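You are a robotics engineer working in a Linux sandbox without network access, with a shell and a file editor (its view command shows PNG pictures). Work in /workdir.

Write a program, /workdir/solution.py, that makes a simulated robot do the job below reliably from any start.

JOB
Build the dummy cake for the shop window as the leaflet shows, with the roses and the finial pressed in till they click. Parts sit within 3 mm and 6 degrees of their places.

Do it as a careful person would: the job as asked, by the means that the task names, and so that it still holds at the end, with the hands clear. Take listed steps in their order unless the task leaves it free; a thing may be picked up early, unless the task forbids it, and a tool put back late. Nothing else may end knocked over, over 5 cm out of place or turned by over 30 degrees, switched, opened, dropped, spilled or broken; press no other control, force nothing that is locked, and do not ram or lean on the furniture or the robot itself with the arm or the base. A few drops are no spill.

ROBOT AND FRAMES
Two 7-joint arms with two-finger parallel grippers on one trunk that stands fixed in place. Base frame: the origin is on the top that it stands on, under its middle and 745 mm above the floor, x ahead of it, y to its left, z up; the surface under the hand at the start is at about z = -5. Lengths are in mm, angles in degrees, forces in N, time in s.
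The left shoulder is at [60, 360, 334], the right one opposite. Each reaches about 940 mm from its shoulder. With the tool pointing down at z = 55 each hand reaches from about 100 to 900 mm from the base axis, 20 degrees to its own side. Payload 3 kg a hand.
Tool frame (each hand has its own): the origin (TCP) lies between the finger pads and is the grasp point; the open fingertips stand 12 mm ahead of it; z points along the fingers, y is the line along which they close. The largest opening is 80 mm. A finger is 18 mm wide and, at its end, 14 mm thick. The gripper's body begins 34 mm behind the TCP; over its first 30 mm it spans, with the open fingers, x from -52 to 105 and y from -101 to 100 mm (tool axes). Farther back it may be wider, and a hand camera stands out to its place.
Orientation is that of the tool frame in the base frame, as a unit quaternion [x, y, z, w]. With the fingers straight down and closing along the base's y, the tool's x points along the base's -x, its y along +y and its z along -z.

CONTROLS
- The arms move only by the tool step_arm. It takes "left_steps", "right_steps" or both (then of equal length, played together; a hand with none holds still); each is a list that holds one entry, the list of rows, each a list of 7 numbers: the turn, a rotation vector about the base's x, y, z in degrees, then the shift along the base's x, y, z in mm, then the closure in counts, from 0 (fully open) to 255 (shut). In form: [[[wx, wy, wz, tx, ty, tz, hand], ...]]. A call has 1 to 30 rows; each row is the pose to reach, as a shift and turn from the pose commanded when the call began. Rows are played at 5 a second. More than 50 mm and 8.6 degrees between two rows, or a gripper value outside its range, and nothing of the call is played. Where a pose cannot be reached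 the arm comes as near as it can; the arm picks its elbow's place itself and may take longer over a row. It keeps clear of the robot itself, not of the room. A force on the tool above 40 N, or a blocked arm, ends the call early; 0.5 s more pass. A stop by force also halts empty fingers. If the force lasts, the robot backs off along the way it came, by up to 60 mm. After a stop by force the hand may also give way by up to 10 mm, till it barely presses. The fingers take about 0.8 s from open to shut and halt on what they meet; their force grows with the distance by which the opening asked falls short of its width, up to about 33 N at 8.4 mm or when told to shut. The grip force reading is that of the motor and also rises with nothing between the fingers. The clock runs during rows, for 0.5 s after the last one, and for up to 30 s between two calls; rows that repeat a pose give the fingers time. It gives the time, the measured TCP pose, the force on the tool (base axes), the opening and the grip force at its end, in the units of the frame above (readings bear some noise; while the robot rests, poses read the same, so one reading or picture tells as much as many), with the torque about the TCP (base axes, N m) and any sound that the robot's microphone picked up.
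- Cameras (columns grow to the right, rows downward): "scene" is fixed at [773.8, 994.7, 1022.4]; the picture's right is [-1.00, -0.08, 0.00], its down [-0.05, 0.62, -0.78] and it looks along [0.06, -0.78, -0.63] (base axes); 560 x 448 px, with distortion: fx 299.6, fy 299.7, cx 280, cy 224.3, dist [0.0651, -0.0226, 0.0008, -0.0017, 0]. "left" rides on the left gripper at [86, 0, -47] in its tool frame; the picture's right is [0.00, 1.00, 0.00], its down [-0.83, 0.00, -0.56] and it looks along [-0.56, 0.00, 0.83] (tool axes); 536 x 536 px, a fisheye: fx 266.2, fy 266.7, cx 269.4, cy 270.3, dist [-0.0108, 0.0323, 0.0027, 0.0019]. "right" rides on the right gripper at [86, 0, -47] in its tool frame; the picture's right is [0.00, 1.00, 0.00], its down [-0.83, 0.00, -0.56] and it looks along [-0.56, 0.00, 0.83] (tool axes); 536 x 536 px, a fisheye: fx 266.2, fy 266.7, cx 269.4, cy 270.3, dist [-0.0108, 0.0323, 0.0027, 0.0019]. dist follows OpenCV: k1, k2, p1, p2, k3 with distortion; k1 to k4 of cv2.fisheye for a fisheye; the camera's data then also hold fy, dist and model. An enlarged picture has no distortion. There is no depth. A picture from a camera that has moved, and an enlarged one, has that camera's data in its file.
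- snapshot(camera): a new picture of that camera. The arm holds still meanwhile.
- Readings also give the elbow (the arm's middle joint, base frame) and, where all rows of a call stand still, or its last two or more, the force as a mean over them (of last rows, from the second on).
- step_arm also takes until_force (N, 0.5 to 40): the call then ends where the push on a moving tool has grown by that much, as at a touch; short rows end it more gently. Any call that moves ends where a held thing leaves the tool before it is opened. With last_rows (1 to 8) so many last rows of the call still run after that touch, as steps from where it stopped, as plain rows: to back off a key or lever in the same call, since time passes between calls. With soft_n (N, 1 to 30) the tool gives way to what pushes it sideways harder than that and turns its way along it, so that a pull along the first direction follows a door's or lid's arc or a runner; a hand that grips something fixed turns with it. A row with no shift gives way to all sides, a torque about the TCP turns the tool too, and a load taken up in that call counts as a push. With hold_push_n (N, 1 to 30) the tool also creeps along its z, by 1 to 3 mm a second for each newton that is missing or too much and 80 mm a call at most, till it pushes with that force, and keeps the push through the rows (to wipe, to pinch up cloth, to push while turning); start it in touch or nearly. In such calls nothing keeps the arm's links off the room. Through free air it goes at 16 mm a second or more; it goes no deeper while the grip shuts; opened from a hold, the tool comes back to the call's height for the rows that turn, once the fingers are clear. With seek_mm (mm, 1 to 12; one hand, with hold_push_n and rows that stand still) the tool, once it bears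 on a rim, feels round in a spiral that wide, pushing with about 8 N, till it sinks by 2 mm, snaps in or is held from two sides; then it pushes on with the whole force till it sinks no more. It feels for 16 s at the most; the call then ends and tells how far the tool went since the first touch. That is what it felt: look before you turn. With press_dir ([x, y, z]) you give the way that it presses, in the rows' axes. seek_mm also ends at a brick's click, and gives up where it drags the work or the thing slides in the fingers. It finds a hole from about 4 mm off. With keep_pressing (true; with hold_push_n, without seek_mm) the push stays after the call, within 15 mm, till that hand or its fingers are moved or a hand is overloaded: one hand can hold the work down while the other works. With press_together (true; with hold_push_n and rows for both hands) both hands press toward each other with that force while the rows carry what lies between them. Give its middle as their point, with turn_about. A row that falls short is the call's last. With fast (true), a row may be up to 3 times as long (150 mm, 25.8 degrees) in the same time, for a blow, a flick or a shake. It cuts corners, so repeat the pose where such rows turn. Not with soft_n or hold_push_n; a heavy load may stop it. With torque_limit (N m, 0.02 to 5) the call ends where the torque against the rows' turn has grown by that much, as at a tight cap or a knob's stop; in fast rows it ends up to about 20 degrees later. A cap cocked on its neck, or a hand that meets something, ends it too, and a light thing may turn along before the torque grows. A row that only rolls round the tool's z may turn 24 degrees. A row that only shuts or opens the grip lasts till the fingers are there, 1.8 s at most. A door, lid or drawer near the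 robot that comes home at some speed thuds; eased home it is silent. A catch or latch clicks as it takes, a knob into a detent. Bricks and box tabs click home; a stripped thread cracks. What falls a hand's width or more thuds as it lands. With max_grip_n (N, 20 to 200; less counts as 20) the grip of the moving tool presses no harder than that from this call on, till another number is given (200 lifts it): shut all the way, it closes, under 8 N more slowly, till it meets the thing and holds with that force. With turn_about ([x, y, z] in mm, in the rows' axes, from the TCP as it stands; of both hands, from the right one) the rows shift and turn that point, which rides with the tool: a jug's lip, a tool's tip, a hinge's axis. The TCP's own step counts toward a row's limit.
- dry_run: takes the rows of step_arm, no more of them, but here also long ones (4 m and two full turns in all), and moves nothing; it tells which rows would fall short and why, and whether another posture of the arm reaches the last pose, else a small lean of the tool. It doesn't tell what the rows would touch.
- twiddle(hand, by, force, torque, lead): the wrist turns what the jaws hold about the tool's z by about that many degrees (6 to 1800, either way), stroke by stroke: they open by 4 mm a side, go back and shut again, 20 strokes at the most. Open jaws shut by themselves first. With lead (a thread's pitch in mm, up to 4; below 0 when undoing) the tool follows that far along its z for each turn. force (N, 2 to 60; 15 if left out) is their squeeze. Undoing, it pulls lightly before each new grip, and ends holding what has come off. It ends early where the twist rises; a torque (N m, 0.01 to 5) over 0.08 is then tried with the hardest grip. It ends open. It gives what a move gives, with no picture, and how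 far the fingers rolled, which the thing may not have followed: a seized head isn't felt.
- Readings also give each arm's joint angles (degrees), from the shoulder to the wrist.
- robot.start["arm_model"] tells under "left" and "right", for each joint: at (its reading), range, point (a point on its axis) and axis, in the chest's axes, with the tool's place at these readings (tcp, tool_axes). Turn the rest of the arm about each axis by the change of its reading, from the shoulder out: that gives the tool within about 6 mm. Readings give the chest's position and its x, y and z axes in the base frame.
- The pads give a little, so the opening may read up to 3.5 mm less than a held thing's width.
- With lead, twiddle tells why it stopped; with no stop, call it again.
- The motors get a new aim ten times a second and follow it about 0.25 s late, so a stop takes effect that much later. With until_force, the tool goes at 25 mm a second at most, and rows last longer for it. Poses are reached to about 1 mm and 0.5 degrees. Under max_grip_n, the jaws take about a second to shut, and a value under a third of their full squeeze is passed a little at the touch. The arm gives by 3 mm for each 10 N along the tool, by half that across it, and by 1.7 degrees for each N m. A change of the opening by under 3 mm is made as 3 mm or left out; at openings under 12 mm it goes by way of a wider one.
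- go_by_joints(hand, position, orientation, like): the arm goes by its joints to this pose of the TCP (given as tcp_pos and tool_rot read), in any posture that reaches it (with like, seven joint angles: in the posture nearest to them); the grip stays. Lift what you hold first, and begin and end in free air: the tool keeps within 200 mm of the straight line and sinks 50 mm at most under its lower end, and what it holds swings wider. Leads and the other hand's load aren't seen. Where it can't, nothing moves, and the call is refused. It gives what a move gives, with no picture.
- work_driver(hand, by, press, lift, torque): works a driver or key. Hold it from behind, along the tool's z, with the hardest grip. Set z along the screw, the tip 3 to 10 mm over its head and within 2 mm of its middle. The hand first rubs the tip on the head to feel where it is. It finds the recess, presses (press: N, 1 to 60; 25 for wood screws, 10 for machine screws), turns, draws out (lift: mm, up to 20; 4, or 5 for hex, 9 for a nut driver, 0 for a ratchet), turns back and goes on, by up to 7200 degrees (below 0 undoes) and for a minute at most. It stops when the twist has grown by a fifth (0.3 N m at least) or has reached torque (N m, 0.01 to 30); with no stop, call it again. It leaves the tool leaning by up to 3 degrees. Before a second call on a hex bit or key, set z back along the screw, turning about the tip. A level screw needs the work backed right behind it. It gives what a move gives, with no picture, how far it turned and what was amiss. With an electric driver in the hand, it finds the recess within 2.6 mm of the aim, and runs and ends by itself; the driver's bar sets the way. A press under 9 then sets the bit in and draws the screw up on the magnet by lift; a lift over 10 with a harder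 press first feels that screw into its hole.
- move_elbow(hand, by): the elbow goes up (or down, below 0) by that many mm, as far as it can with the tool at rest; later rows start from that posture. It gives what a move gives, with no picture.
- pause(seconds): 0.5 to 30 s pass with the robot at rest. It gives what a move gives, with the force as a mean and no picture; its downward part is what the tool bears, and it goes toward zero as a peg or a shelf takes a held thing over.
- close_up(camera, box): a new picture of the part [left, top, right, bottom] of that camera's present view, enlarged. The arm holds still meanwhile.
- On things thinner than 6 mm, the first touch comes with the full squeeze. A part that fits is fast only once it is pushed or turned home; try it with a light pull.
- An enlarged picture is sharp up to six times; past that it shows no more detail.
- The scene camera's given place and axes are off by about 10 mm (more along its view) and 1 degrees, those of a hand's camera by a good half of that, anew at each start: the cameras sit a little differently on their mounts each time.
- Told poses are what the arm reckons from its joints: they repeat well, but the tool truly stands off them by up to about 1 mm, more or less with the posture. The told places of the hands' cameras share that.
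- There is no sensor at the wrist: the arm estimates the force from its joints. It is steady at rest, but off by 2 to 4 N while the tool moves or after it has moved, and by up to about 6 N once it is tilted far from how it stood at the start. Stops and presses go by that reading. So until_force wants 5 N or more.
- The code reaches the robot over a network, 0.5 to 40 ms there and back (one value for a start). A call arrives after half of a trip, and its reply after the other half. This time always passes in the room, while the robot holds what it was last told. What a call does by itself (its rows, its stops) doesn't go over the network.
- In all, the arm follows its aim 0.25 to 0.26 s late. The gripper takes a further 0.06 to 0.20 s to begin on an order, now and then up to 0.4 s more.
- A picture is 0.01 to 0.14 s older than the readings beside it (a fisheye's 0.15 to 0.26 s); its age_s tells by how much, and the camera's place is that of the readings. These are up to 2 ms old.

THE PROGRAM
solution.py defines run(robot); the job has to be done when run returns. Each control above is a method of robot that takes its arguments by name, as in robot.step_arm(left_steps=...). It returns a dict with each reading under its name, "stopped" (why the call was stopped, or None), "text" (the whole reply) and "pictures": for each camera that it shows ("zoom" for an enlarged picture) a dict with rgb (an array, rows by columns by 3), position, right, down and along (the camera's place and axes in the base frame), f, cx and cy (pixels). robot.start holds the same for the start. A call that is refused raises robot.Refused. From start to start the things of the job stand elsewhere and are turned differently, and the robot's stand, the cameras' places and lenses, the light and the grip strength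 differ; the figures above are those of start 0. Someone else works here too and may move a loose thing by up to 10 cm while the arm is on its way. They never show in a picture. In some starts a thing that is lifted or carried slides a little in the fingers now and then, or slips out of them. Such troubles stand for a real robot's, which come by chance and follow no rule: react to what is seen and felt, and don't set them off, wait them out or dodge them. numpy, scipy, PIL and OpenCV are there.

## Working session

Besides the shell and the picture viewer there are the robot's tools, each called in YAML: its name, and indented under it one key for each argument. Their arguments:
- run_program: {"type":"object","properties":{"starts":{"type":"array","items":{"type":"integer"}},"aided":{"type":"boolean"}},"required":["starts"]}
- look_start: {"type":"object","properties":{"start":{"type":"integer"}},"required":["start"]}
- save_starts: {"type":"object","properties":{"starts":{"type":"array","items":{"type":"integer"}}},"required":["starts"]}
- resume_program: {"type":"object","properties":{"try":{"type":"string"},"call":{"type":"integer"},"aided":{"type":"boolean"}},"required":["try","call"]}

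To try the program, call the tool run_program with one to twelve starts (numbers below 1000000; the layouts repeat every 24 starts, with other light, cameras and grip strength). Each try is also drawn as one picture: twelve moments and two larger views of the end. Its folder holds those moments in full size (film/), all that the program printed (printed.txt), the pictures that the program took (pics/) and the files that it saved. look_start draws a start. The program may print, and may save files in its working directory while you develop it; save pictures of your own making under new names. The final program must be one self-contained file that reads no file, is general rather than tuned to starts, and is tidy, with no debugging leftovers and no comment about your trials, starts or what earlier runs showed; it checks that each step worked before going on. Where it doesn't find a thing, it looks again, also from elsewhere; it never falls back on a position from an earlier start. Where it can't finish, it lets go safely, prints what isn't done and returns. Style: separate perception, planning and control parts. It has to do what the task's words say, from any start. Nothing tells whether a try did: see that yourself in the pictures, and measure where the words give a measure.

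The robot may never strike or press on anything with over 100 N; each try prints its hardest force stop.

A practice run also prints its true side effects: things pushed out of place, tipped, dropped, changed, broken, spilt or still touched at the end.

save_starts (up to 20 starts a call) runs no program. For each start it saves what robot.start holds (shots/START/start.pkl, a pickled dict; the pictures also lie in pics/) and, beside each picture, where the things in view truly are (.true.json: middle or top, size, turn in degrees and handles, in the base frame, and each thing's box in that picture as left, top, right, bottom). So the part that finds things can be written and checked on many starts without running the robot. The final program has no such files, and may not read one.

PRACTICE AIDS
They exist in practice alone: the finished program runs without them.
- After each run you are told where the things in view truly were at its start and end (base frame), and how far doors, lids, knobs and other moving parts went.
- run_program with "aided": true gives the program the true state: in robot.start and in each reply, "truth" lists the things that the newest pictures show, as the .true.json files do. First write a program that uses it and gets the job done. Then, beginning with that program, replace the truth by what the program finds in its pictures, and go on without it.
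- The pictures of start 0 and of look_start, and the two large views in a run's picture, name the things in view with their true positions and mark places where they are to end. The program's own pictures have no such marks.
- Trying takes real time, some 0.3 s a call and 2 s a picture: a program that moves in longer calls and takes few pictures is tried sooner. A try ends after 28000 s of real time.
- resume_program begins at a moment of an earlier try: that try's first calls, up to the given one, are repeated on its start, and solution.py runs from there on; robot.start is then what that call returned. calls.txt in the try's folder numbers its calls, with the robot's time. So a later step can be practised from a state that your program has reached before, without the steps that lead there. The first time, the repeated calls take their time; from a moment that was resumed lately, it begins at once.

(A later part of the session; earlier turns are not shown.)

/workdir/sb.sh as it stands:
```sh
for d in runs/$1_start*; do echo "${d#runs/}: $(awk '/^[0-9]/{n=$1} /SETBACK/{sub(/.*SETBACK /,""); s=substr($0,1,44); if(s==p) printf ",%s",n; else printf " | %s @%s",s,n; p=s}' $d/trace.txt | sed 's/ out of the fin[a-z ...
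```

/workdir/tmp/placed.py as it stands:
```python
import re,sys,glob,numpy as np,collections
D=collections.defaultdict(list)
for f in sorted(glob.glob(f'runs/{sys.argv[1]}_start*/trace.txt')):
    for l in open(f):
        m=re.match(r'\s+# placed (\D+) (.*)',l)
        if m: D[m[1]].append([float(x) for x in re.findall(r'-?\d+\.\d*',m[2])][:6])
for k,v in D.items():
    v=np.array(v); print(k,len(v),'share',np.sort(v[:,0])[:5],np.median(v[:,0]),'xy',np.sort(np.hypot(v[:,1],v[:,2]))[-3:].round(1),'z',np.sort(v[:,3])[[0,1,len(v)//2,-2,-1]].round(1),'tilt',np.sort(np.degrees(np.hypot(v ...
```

```bash
cd /workdir && ls && wc -l src/*.py
```

```text
dev
mk.sh
pics
runs
sb.sh
shots
solution.py
src
start0
tmp
tr.sh
   119 src/a_geometry.py
   183 src/b_kit.py
   218 src/c_views.py
   428 src/d_parts.py
   113 src/e_checks.py
    83 src/f_chain.py
   427 src/g_planner.py
   194 src/h_arm.py
    92 src/i_crew.py
   324 src/j_builder.py
  2181 total
```

```bash
cd /workdir && sh sb.sh 017 2>&1 | cut -c1-220 | head -120; python3 tmp/placed.py 017 2>&1 | tail -60
```

```text
017_start14:  | yellow rose does not go in @533 | pillar does not go in @734
017_start15: 
017_start16:  | finial slipped @695
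017_start17: 
017_start18:  | fingers missed a yellow rose @333 | fingers met something over a pink rose @348 | top tier slipped @788
017_start19:  | stopped in row 2 (right hand): arm was b @245 | fingers missed a pillar @344
017_start20:  | fingers met something over a yellow rose @448,460 | yellow rose does not go in @546
017_start21: 
017_start22:  | pillar does not go in @719 | fingers missed a top tier @763
017_start23:  | fingers missed a pink rose @250 | a pink rose MOVED @281,406 | fingers missed a pillar @564,581 | yellow rose has slid in fingers @822
pillar 61 share [0.73 0.88 0.89 0.92 0.92] 0.98 xy [2.4 2.5 3.1] z [-2.4 -1.9 -0.7  0.8  1.7] tilt [1.3 1.3 1.3]
middle tier 10 share [0.9  0.91 0.93 0.95 0.95] 0.955 xy [1.2 1.2 1.3] z [-1.6 -0.9 -0.   0.7  0.7] tilt [0.6 0.6 0.6]
top tier 10 share [0.94 0.94 0.94 0.95 0.95] 0.95 xy [0.8 1.2 1.7] z [-1.4 -1.1 -0.6 -0.2  0.1] tilt [0.8 0.8 1.1]
```

```bash
cd /workdir; cat src/j_builder.py
```

```text
# ======================================================================================
# Control: fetching parts
# ======================================================================================

class Fetcher(Crew):
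    def __init__(self, robot):
        super().__init__(robot)
        self.doubts = []        # points near which loose parts may have moved

    def empty_hands(self):
        for arm in self.arms:
            if arm.held and arm.is_shut:
                self.doubts.append(arm.pose[:3, 3])
                arm.held = None
            arm.back_out()
            if arm.held:
                self.lay_down(arm, {})

    def tidy_up(self):
        """Empties the hands, looks where things may have moved, and parks the arms."""
        self.empty_hands()
        while self.doubts:
            point = self.doubts.pop()
            self.doubts = [other for other in self.doubts if norm((other - point)[:2]) > 40]
            with suppress(Setback):
                self.look_round(point)
            self.search(point)
        for arm in self.arms:
            self.park(arm)

    def fetch(self, place):
        """Gets a part into a hand such that the hand can put it in its place. Gives that move."""
        planner, shape, foot = self.planner, place.part.shape, place.part.foot
        lean_costs = {arm: planner.lean_costs(arm, shape, foot) for arm in self.arms}
        for _ in range(6):
            parts = [part for part in self.scene.loose if part.shape is shape]
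            part, move = planner.pick(parts, lean_costs)
            if move is None or move.cost > planner.RISKY:
                part, move = planner.clearing(parts, lean_costs, move.cost - 1 if move else np.inf) or (part, move)
            if move is None:
                self.doubts.append(parts[self.attempt % len(parts)].centre if parts else foot)
                raise Setback(f"no {shape.name} can be " + ("gripped" if parts else "found"))
            arm, wanted = move.arm, part.shape is shape
            self.doubts.append(part.centre)
            self.take(*self.approach(part, move, lean_costs[arm] if wanted else {}))
            self.doubts.pop()
            if wanted:
                yaws = (place.yaw - self.hole_heading(arm) + np.array([0, 120, 240]) if shape.is_tier
                        else range(0, 360, 10))
                setting = planner.setting(arm, arm.held, foot, yaws)
                if setting:
                    return setting
            self.lay_down(arm, lean_costs[arm])
            self.tidy_up()
        raise Setback(f"no grip on a {shape.name} suits its place")

    def approach(self, part, move, lean_costs):
        """Goes over a loose part and suits the grip to how it lies now. Gives both."""
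        arm, name = move.arm, part.shape.name
        arm.aim_fingers(80)
        self.go(move.raised(HOVER))
        for _ in range(3):
            view, planned = arm.close_view(part.centre, part.shape.radius + 55), move.tool
            old = part
            part = needed(self.scene.refit(part, [view]), f"a {name} is not where it was")
            keep('hover', old, part, arm.pose, [view])
            move = needed(self.planner.grip(arm, part, lean_costs, like=planned), f"a {name} cannot be gripped")
            note('take', name, self.scene.kit.local(part.centre).round(), 'cost', round(move.cost, 1), lean_of(move, part), part.centre - old.centre, angle_between(old.axis, part.axis).round(), round(part.merit, 2), unlikeness(move.tool, planned).round())
            if unlikeness(move.tool, planned) > 4:
                self.go(move.raised(HOVER))
            if unlikeness(move.tool, planned) < 25:
                break
        return part, move

    def take(self, part, move):
        """Picks up a loose part and sees how it lies in the hand."""
        arm, name = move.arm, part.shape.name
        self.planner.failed_grips.append(move.tool)
        arm.aim_fingers(move.width)
        arm.line(shifted(move.tool, HOVER * Z), settle=3)
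        arm.dive(shifted(move.tool, 35 * Z))
        if arm.feel(move.tool, 8, within=18, step=2.5) > 3:
            raise Setback(f"the fingers met something over a {name}")
        arm.fingers(0)
        if arm.is_shut:
            raise Setback(f"the fingers missed a {name}")
        self.scene.loose.remove(part)
        arm.held = part.carried(inverse(arm.pose))
        arm.back_out()
        self.see_held(arm)
        self.planner.failed_grips.pop()

    @staticmethod
    def see_held(arm):
        """Measures how a hand holds its part. Gives the picture."""
        expected = arm.held.carried(arm.pose)
        view = arm.close_view(expected.centre, max(expected.shape.length / 2, expected.shape.radius) + 15)
        seen, share = fit_held(expected, arm.pose, view)
        note('held', round(share, 2), 'moved', seen.foot - expected.foot, angle_between(seen.axis, expected.axis).round(1), 'w', arm.width)
        keep('held', expected, seen, arm.pose, [view])
        if share < 0.45:
            raise Setback(f"it is not plain how the {seen.shape.name} lies in the fingers")
        arm.held = seen.carried(inverse(arm.pose))
        return view

    def lay_down(self, arm, lean_costs):
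        """Lays the held part on a free spot."""
        self.park(arm.other)
        move = needed(self.planner.laying(arm, arm.held, lean_costs), "there is no room to lay a part down")
        self.go(move.raised(HOVER), settle=0)
        arm.dive(shifted(move.tool, 15 * Z))
        arm.feel(shifted(move.tool, -1.5 * Z), 6, within=6, step=2)
        part, arm.held = arm.held.carried(arm.pose), None
        note('laid', self.scene.kit.local(part.centre).round(), part.axis, (arm.pose - move.tool)[2, 3].round(1))
        self.scene.loose.append(part)
        self.doubts.append(part.centre)
        arm.fingers(move.width)
        arm.back_out()

    def hole_heading(self, arm):
        """Finds the holes in the underside of a held tier. Gives the heading of one of them
        when the tier is swung upright from the tool's frame."""
        if arm.held.shape.name == "middle tier":        # its gold sockets lie in line with them
            view = self.see_held(arm)
            frame = top_face(arm.held.carried(arm.pose), view)
        else:
            self.go(self.planner.showing(arm))
            self.go(self.planner.lookout(arm.other, carry(arm.pose, arm.held.foot)[None], from_below=True))
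            self.see_held(arm)
            arm.other.open_wide()
            view = arm.other.close_view(carry(arm.pose, arm.held.centre), 70)
            frame = underside(cross_check(arm.held.carried(arm.pose), arm.eye, view), view)
            self.park(arm.other)
        frame = needed(frame, "the tier's holes do not show")
        return heading(swing(arm.held.axis, Z) @ arm.pose[:3, :3].T @ -frame[:3, 0])


# ======================================================================================
# Control: building the cake
# ======================================================================================

class Builder(Fetcher):
    TRIES = 10      # for each step of the leaflet

    def build(self):
        self.insist(self.set_up)
        self.insist(self.search, self.scene.kit.at(RACK[1]))
        for place in self.places():
            self.insist(self.complete, place)

    def places(self):
        """The leaflet's steps, in its order."""
        kit, built = self.scene.kit, self.scene.built
        yield from socket_places(kit, "pink rose", kit.frame, PINK_SOCKETS)
        yield from socket_places(kit, "pillar", kit.frame, GOLD_SOCKETS)
        yield tier_place(kit, "middle tier", built[-3:])
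        face = self.insist(self.survey_face, built[-1])
        yield from socket_places(kit, "yellow rose", face, YELLOW_SOCKETS)
        yield from socket_places(kit, "pillar", face, UPPER_GOLD_SOCKETS)
        yield tier_place(kit, "top tier", built[-3:])
        yield finial_place(kit, built[-1])

    def insist(self, step, *arguments):
        """Tries a step, each time with empty hands and an up-to-date scene, till it works."""
        for self.attempt in range(self.TRIES):
            try:
                self.tidy_up()
                return step(*arguments)
            except TROUBLES as trouble:
                note('SETBACK', trouble); dump(self)
                if self.attempt == self.TRIES - 1:
                    raise

    def survey_face(self, tier):
        """The frame of the built middle tier's sockets."""
        arm, face = self.arms[1 - self.attempt % 2], tier.at(tier.shape.seat)
        self.go(self.planner.lookout(arm, face[None] + 30 * Z, from_above=True))
        arm.open_wide()
        view = arm.close_view(face, tier.shape.radius + 10)
        return needed(top_face(tier, view), "the upper sockets do not show")

    def complete(self, place):
        """Does one step of the leaflet and makes sure of it, by the click or by a look."""
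        if place.part not in self.scene.built:
            move = self.fetch(place)
            if self.put(place, move):
                return
            if not place.clicks and self.is_home(self.see_placed(move.arm.other, place), place):
                return
            self.reclaim(move, place)
        self.mend(place)

    def watch(self, arm, place):
        """Takes an arm to where its camera has a part's place in view."""
        arm.aim_fingers(80)
        self.go(self.planner.lookout(arm, place.part.foot + (place.entry + np.c_[[0, 8, 16]]) * Z))

    def line_up(self, arm, place, aside):
        """Brings a held part just over its place, by both cameras, or that much aside along the
        line of sight. Gives the pose to command for the part to be home."""
        goal = place.part
        foot = goal.foot + aside * unit((arm.other.eye - goal.foot) * [1, 1, 0])
        for _ in range(4):
            self.see_held(arm)
            view = arm.other.close_view(goal.foot + place.entry * Z, goal.shape.radius + 30)
            anchor(view, place.marks)
            seen = cross_check(arm.held.carried(arm.pose), arm.eye, view)
            note('cross', 'moved', seen.foot - arm.held.carried(arm.pose).foot, 'off', seen.foot - goal.foot, seen.axis[:2])
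            keep('cross', arm.held.carried(arm.pose), seen, arm.pose, [view])
            rotation = swing(seen.axis, goal.axis)
            home = pose(rotation, foot - rotation @ seen.foot) @ arm.pose
            if self.planner.gap(self.planner.hand_balls(home[None], arm.width))[0] < -3:
                raise Setback(f"the {goal.shape.name} has slid in the fingers")
            aimed = seen.carried(arm.aim @ inverse(arm.pose))
            arm.line(shifted(home, (place.entry + 5) * Z), step=4, settle=1)
            if norm((aimed.foot - foot)[:2]) < 2 and angle_between(aimed.axis, goal.axis) < 2.5:
                break
        return shifted(home, (carry(arm.aim, arm.held.foot) - carry(arm.pose, arm.held.foot)) * [1, 1, 0])

    def put(self, place, move):
        """Puts a held part in its place and lets go of it. Tells whether it clicked."""
        arm = move.arm
        self.go(move.raised(RETREAT), settle=0)
        arm.dive(shifted(move.tool, (place.entry + 10) * Z))
        self.watch(arm.other, place)
        clicks = self.link.clicks
        for aside in 0, 1.6, -1.6, 0:
            home = self.line_up(arm, place, aside)
            arm.line(shifted(home, (place.entry + 3) * Z))
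            note('aimed', (arm.pose - home)[:2, 3])
            short = arm.feel(shifted(home, -3 * Z), 6, within=place.entry + 7) - 3
            note('short by', (arm.pose - home)[:3, 3], 'tilt', angle_between(home[:3, 2], -Z).round(), 'MISS' * bool(short >= 0.4 * place.entry))
            if short < 0.4 * place.entry:
                break
            arm.line(shifted(home, (place.entry + 10) * Z), step=4, settle=1)
        else:
            raise Setback(f"the {place.part.shape.name} does not go in")
        if place.clicks and self.link.clicks == clicks:
            arm.press(30)
        arm.held = None
        self.scene.built.append(place.part)
        arm.fingers(move.width)
        arm.back_out()
        return place.clicks and self.link.clicks > clicks

    @staticmethod
    def see_placed(arm, place):
        """A part as it stands in or near its place, or None if it does not show there."""
        goal = place.part
        view = arm.close_view(goal.centre, goal.shape.radius + 35)
        seen, share = fit_placed(goal, view)
        note('placed', goal.shape.name, round(share, 2), seen.foot - goal.foot, seen.axis[:2])
        keep('placed', goal, seen, arm.pose, [view])
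        return seen if share > (0.42 if goal.shape.is_rose else 0.6) else None

    @staticmethod
    def is_home(seen, place):
        return seen and norm(seen.foot - place.part.foot) < 3 and angle_between(seen.axis, Z) < 5

    def reclaim(self, move, place):
        """Takes a part back into the grip if it has come away clinging to a finger."""
        arm = move.arm
        self.go(move.raised(RETREAT + 30))
        arm.fingers(0)
        if not arm.is_shut:
            self.scene.built.remove(place.part)
            arm.held = place.part.carried(inverse(move.tool))
            raise Setback(f"the {place.part.shape.name} clung to a finger")

    def mend(self, place):
        """Looks again at a part that may not be home, and presses it down if it is there."""
        name, seen = place.part.shape.name, None
        for arm in self.arms:
            self.park(arm.other)
            self.watch(arm, place)
            seen = self.see_placed(arm, place) or seen
            if not place.clicks and self.is_home(seen, place):
                return
        if seen is None or angle_between(seen.axis, Z) > 15:
            self.scene.built.remove(place.part)
            self.doubts.append(place.part.centre)
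            raise Setback(f"the {name} has not stayed in its place")
        if not self.press_from_above(seen, 30 if place.clicks else 8):
            raise Setback(f"the {name} is not home")

    def press_from_above(self, part, force):
        """Presses a part down with the shut fingers. Tells whether it clicked."""
        self.tidy_up()
        move = needed(self.planner.pressing(self.arms, part), "there is no room to press")
        arm, clicks = move.arm, self.link.clicks
        arm.aim_fingers(0)
        self.go(move.raised(RETREAT), settle=0)
        arm.dive(shifted(move.tool, 10 * Z))
        if arm.feel(shifted(move.tool, -12 * Z), 6, within=16) > 2:
            arm.press(force)
        arm.back_out()
        return self.link.clicks > clicks

    def withdraw(self):
        """Lays down whatever is held and takes the open hands out of the way."""
        for _ in range(3):
            with suppress(*TROUBLES):
                self.empty_hands()
        for arm in self.arms * 2:
            if not arm.held:
                with suppress(*TROUBLES):
                    self.park(arm)
                    arm.open_wide()

    def left_to_do(self):
        built = [part.shape.name for part in self.scene.built] if self.scene else []
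        return ", ".join(f"{count - built.count(name)} {name}" for name, count in COUNTS.items()
                         if built.count(name) < count)


def run(robot):
    builder = Builder(robot)
    try:
        builder.build()
        print("The cake is built.")
    except TROUBLES as trouble:
        print(f"The cake is not finished: {trouble}. Not put on yet: {builder.left_to_do() or 'nothing'}.")
    finally:
        builder.withdraw()
```

```bash
cd /workdir && cat src/h_arm.py src/i_crew.py
```

```text
# ======================================================================================
# Control: one arm
# ======================================================================================

class Setback(Exception):
    """A step did not go as planned; the builder looks again and tries anew."""


TROUBLES = Setback, ValueError      # the latter comes from fits to pictures that show nothing of use


class Link:
    """The robot and its latest readings."""

    def __init__(self, robot):
        self.robot, self.readings, self.clicks = robot, robot.start, 0

    def call(self, control, **arguments):
        try:
            reply = getattr(self.robot, control)(**arguments)
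        except self.robot.Refused as refusal:
            raise Setback(f"{control} was refused: {refusal}") from refusal
        if "time_s" in reply:
            self.readings = reply
        self.clicks += any(line.startswith("heard") and ("snap" in line or "click" in line)
                           for line in reply["text"].splitlines())
        return reply


def between(start, goal, step, turn_step=8.0):
    """Evenly spaced poses from start (left out) to goal."""
    shift, twist = goal[:3, 3] - start[:3, 3], turn_vector(goal[:3, :3] @ start[:3, :3].T)
    count = int(np.ceil(max(norm(shift) / step, norm(twist) / turn_step, 1)))
    shares = np.arange(1, count + 1)[:, None] / count
    return list(pose(turn_matrix(shares * twist) @ start[:3, :3], start[:3, 3] + shares * shift))


class Arm:
    def __init__(self, link, name):
        start = link.robot.start
        self.link, self.name, self.side = link, name, 1 if name == "left" else -1
        self.chain = Chain(start["arm_model"][name],
                           pose(np.transpose(start["chest axes"]), start["chest position"]))
        self.camera, self.other = Camera(), None
        self.held = None        # the part between the fingers, in the tool's frame
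        self.rest = pose(tool_down(self.side * 25), [420, self.side * 530, 380])
        self.lens = self.wide_view()
        self.lens_in_tool = inverse(self.pose) @ self.lens.told
        self.aim = self.pose    # the pose last commanded
        self.free_height = None
        self.aim_fingers(self.width)

    def reading(self, name):
        return np.array(self.link.readings[f"{self.name}_{name}"], float)

    @property
    def pose(self):
        return pose(Rotation.from_quat(self.reading("tool_rot")).as_matrix(), self.reading("tcp_pos"))

    @property
    def joints(self):
        return self.reading("joint angles")

    @property
    def force(self):
        return self.reading("ft_force")

    @property
    def width(self):
        return float(self.reading("gripper_width"))

    @property
    def is_shut(self):
        return self.width < 1.2

    @property
    def eye(self):
        return carry(self.pose, self.lens_in_tool[:3, 3])

    def play(self, poses, settle=0, **options):
        """Moves through the poses, a row each, and rests for some rows. Gives the reply of
        the last call, which is the first one that was stopped."""
        poses = list(poses) + [poses[-1]] * settle
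        for first in range(0, len(poses), 30):
            batch = poses[first:first + 30]
            rows = [[*turn_vector(p[:3, :3] @ self.aim[:3, :3].T).tolist(),
                     *(p - self.aim)[:3, 3].tolist(), self.closure] for p in batch]
            reply = self.link.call("step_arm", **{f"{self.name}_steps": [rows]}, **options)
            fell_short = "out of reach" in reply["text"]
            self.aim = self.pose if fell_short or reply["stopped"] else batch[-1]
            if fell_short:
                raise Setback("the arm fell short")
            if self.held and (self.is_shut or "left the tool" in reply["text"]):
                raise Setback(f"the {self.held.shape.name} slipped out of the fingers")
            if reply["stopped"]:
                break
        return reply

    def follow(self, poses, settle=0):
        """Like play, for free air: any stop is a setback."""
        reply = self.play(poses, settle)
        if reply["stopped"]:
            raise Setback(reply["stopped"])

    def line(self, goal, step=40.0, settle=0):
        self.follow(between(self.aim, goal, step), settle)

    def dive(self, goal):
        """Goes straight down from free air, noting the height to come back to."""
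        self.free_height = self.aim[2, 3]
        self.line(goal, step=10)

    def back_out(self):
        """Rises straight up to where the last dive began, unless that has been done."""
        height, self.free_height = self.free_height, None
        if height is not None:
            self.line(shifted(self.aim, (height - self.aim[2, 3]) * Z), step=10, settle=2)

    def feel(self, goal, force, within, step=1.5):
        """Creeps down toward a goal till a push of this force stops it, and tells by how much it
        fell short. A stop that is not within the given distance of the goal is tested once more."""
        for _ in range(2):
            self.play(between(self.aim, goal, step), until_force=force)
            short = (self.pose - goal)[2, 3]
            if short < within:
                break
        return short

    def press(self, most):
        """Presses down harder and harder, giving way sideways, till something clicks."""
        start, rest, clicks = self.aim, self.force, self.link.clicks
        for _ in range(14):
            push = self.force - rest
            if self.link.clicks > clicks or push[2] > most:
                break
            self.play([shifted(self.aim, [0.2 * push[0], 0.2 * push[1], -1.8])])
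        self.line(pose(start[:3, :3], self.pose[:3, 3]), step=6)

    def aim_fingers(self, width):
        """Sets the opening that the fingers take with the next move."""
        self.closure = int(np.clip(round(255 * (1 - width / 80)), 0, 255))

    def fingers(self, width):
        self.aim_fingers(width)
        self.play([self.aim], settle=1)

    def open_wide(self):
        if self.width < 75:
            self.fingers(80)

    def sweep(self, postures, goal, settle=0):
        """Leads the tool along the way that it takes when the joints turn evenly from each
        posture to the next, and on to the exact goal."""
        ends = [self.joints, *postures]
        fine = np.vstack([np.linspace(a, b, int(abs(b - a).max() * 3) + 2) for a, b in zip(ends, ends[1:])])
        way = self.chain.forward(fine)[0]
        spans = np.maximum(norm(np.diff(way[:, :3, 3], axis=0)) / 44,
                           norm(turn_vector(way[1:, :3, :3] @ np.swapaxes(way[:-1, :3, :3], 1, 2))) / 7.3)
        run = np.r_[0, np.cumsum(spans)]
        marks = np.linspace(0, run[-1], int(np.ceil(run[-1])) + 1)[1:-1]
        stops = [self.aim, *way[np.searchsorted(run, marks)], goal]
        self.follow([p for a, b in zip(stops, stops[1:]) for p in between(a, b, 48, 8.2)], settle)

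    def restore(self, posture):
        """Brings the elbow back to a planned posture if it has wandered, in stages that are
        small enough for the tool to stay where it is."""
        with suppress(Setback):
            for _ in range(5):
                change = posture - self.joints
                if abs(change).max() < 14:
                    break
                self.link.call("go_by_joints", hand=self.name, position=self.aim[:3, 3].tolist(),
                               orientation=Rotation.from_matrix(self.aim[:3, :3]).as_quat().tolist(),
                               like=(self.joints + change * min(1, 22 / abs(change).max())).tolist())

    def wide_view(self):
        return View(self.link.call("snapshot", camera=self.name)["pictures"][self.name], self.camera)

    def close_view(self, centre, radius):
        """An enlarged picture of a ball of space."""
        frame = self.pose @ self.lens_in_tool @ self.camera.mount
        rim = centre + ring(radius, [0, 90, 180, 270]) @ frame_along(centre - frame[:3, 3], frame[:3, 0]).T
        pixels = self.lens.project(rim, frame)
        low = np.clip(pixels.min(0), 0, self.lens.size - 41)
        high = np.clip(pixels.max(0), low + 40, self.lens.size - 1)
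        reply = self.link.call("close_up", camera=self.name, box=np.r_[low, high].round().astype(int).tolist())
        return View(reply["pictures"]["zoom"], self.camera,
                    [hull for arm in (self, self.other) for hull in finger_hulls(arm.pose, arm.width)])

    def viewpoint(self, rotation, eye):
        """The tool's pose that puts the camera at the given place."""
        return pose(rotation, eye - rotation @ self.lens_in_tool[:3, 3])


# ======================================================================================
# Control: moving about and looking
# ======================================================================================

def needed(result, lack):
    if result is None:
        raise Setback(lack)
    return result


class Crew:
    """Both arms, and what they have found out about the table."""

    def __init__(self, robot):
        self.link = Link(robot)
        self.arms = left, right = [Arm(self.link, name) for name in ("left", "right")]
        left.other, right.other = right, left
        self.scene = self.planner = None
        self.attempt = 0        # how often the present step has been tried before

    @staticmethod
    def fly(arm, tools):
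        """Takes an arm, high over the bare table, to the first of these poses that it reaches."""
        postures, costs = arm.chain.solve(np.array(tools))
        k = needed(next(iter(np.nonzero(np.isfinite(costs))[0]), None), "a viewpoint is out of reach")
        arm.sweep([postures[k]], tools[k], settle=2)
        arm.restore(postures[k])

    def go(self, move, settle=2):
        """Takes an arm and its load to a planned pose by a clear route."""
        arm = needed(move, "no clear pose").arm
        arm.sweep(needed(self.planner.route(move), "no clear route"), move.tool, settle)
        arm.restore(move.posture)

    def park(self, arm):
        if norm((arm.aim - arm.rest)[:3, 3]) < 5:
            return
        if self.planner:
            self.go(Move(arm, arm.rest, arm.chain.solve(arm.rest)[0][0]), settle=0)
        else:
            self.fly(arm, [arm.rest])

    def set_up(self):
        """Finds the kit, calibrates the hands' cameras on it and finds the loose parts."""
        left, right = self.arms
        aside = ring(15 * self.attempt, 140 * self.attempt)
        self.fly(right, [pose(tool_down(0, 20), [600, -140, 380] + 2 * aside)])
        kit = needed(sight_kit(right.wide_view()), "the bottom tier is not in sight")
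        wide, rings, tiles = [], [], []
        for arm in right, left:
            bearing = heading(kit.centre - arm.chain.shoulder)
            for eye in kit.at(np.array([[0, 380, 350], [40, 120, 350]]) * [1, arm.side, 1] + aside / 2):
                self.fly(arm, [arm.viewpoint(tool_down(kit.yaw, 18 - 3 * k), eye - ring(30 * k, bearing))
                               for k in range(6)])
                wide.append(arm.wide_view())
                rings.append(arm.close_view(kit.centre, 115))
                tiles += [arm.close_view(middle, 165)
                          for middle in kit.at(grid([-120, 110], [135 * arm.side, 390 * arm.side], [-75]))]
            for yaw, roll, pitch in (70, -15, 0), (0, 20, -15), (-75, -20, 10), (-155, 0, 0):
                rotations = (turn(Z, bearing) @ turn(X, roll * arm.side) @ turn(Y, pitch - np.arange(0, 50, 10))
                             @ tool_down(yaw * arm.side))
                self.fly(arm, [arm.viewpoint(r, kit.centre - r @ [-84, 0, 267]) for r in rotations])
                rings.append(arm.close_view(kit.centre, 115))
            self.park(arm)
        kit = needed(calibrate(rings, kit), "the pictures of the bottom tier do not agree")
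        self.scene = Scene(kit, Leaflet(wide, kit))
        self.planner = Planner(self.scene)
        self.scene.update(tiles)

    def look_round(self, point, radius=130):
        """Looks at the surroundings of a point on the table from two sides."""
        views = []
        point = np.r_[point[:2], self.scene.ground(point) + 10]
        arm = min(self.arms, key=lambda a: norm(a.chain.shoulder - point) + 0.2 * norm(a.eye - point))
        self.park(arm.other)
        for _ in range(2):
            self.go(self.planner.overlook(arm, point, [view.position for view in views]))
            arm.open_wide()
            views.append(arm.close_view(point, radius))
        self.scene.update(views)
        note('looked', self.scene.kit.local(point).round(), len(self.scene.loose), self.scene.missing())

    def search(self, last_seen):
        """Looks over the table, the nearest patch first, till no part is missing."""
        patches = self.scene.kit.at(grid([-130, 130], np.linspace(-480, 480, 6), [0]))
        for patch in sorted([*patches, self.scene.faces()[-1][0]], key=lambda p: norm(p - last_seen)):
            if not self.scene.missing():
                break
            with suppress(Setback):
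                self.look_round(patch, 160)
```

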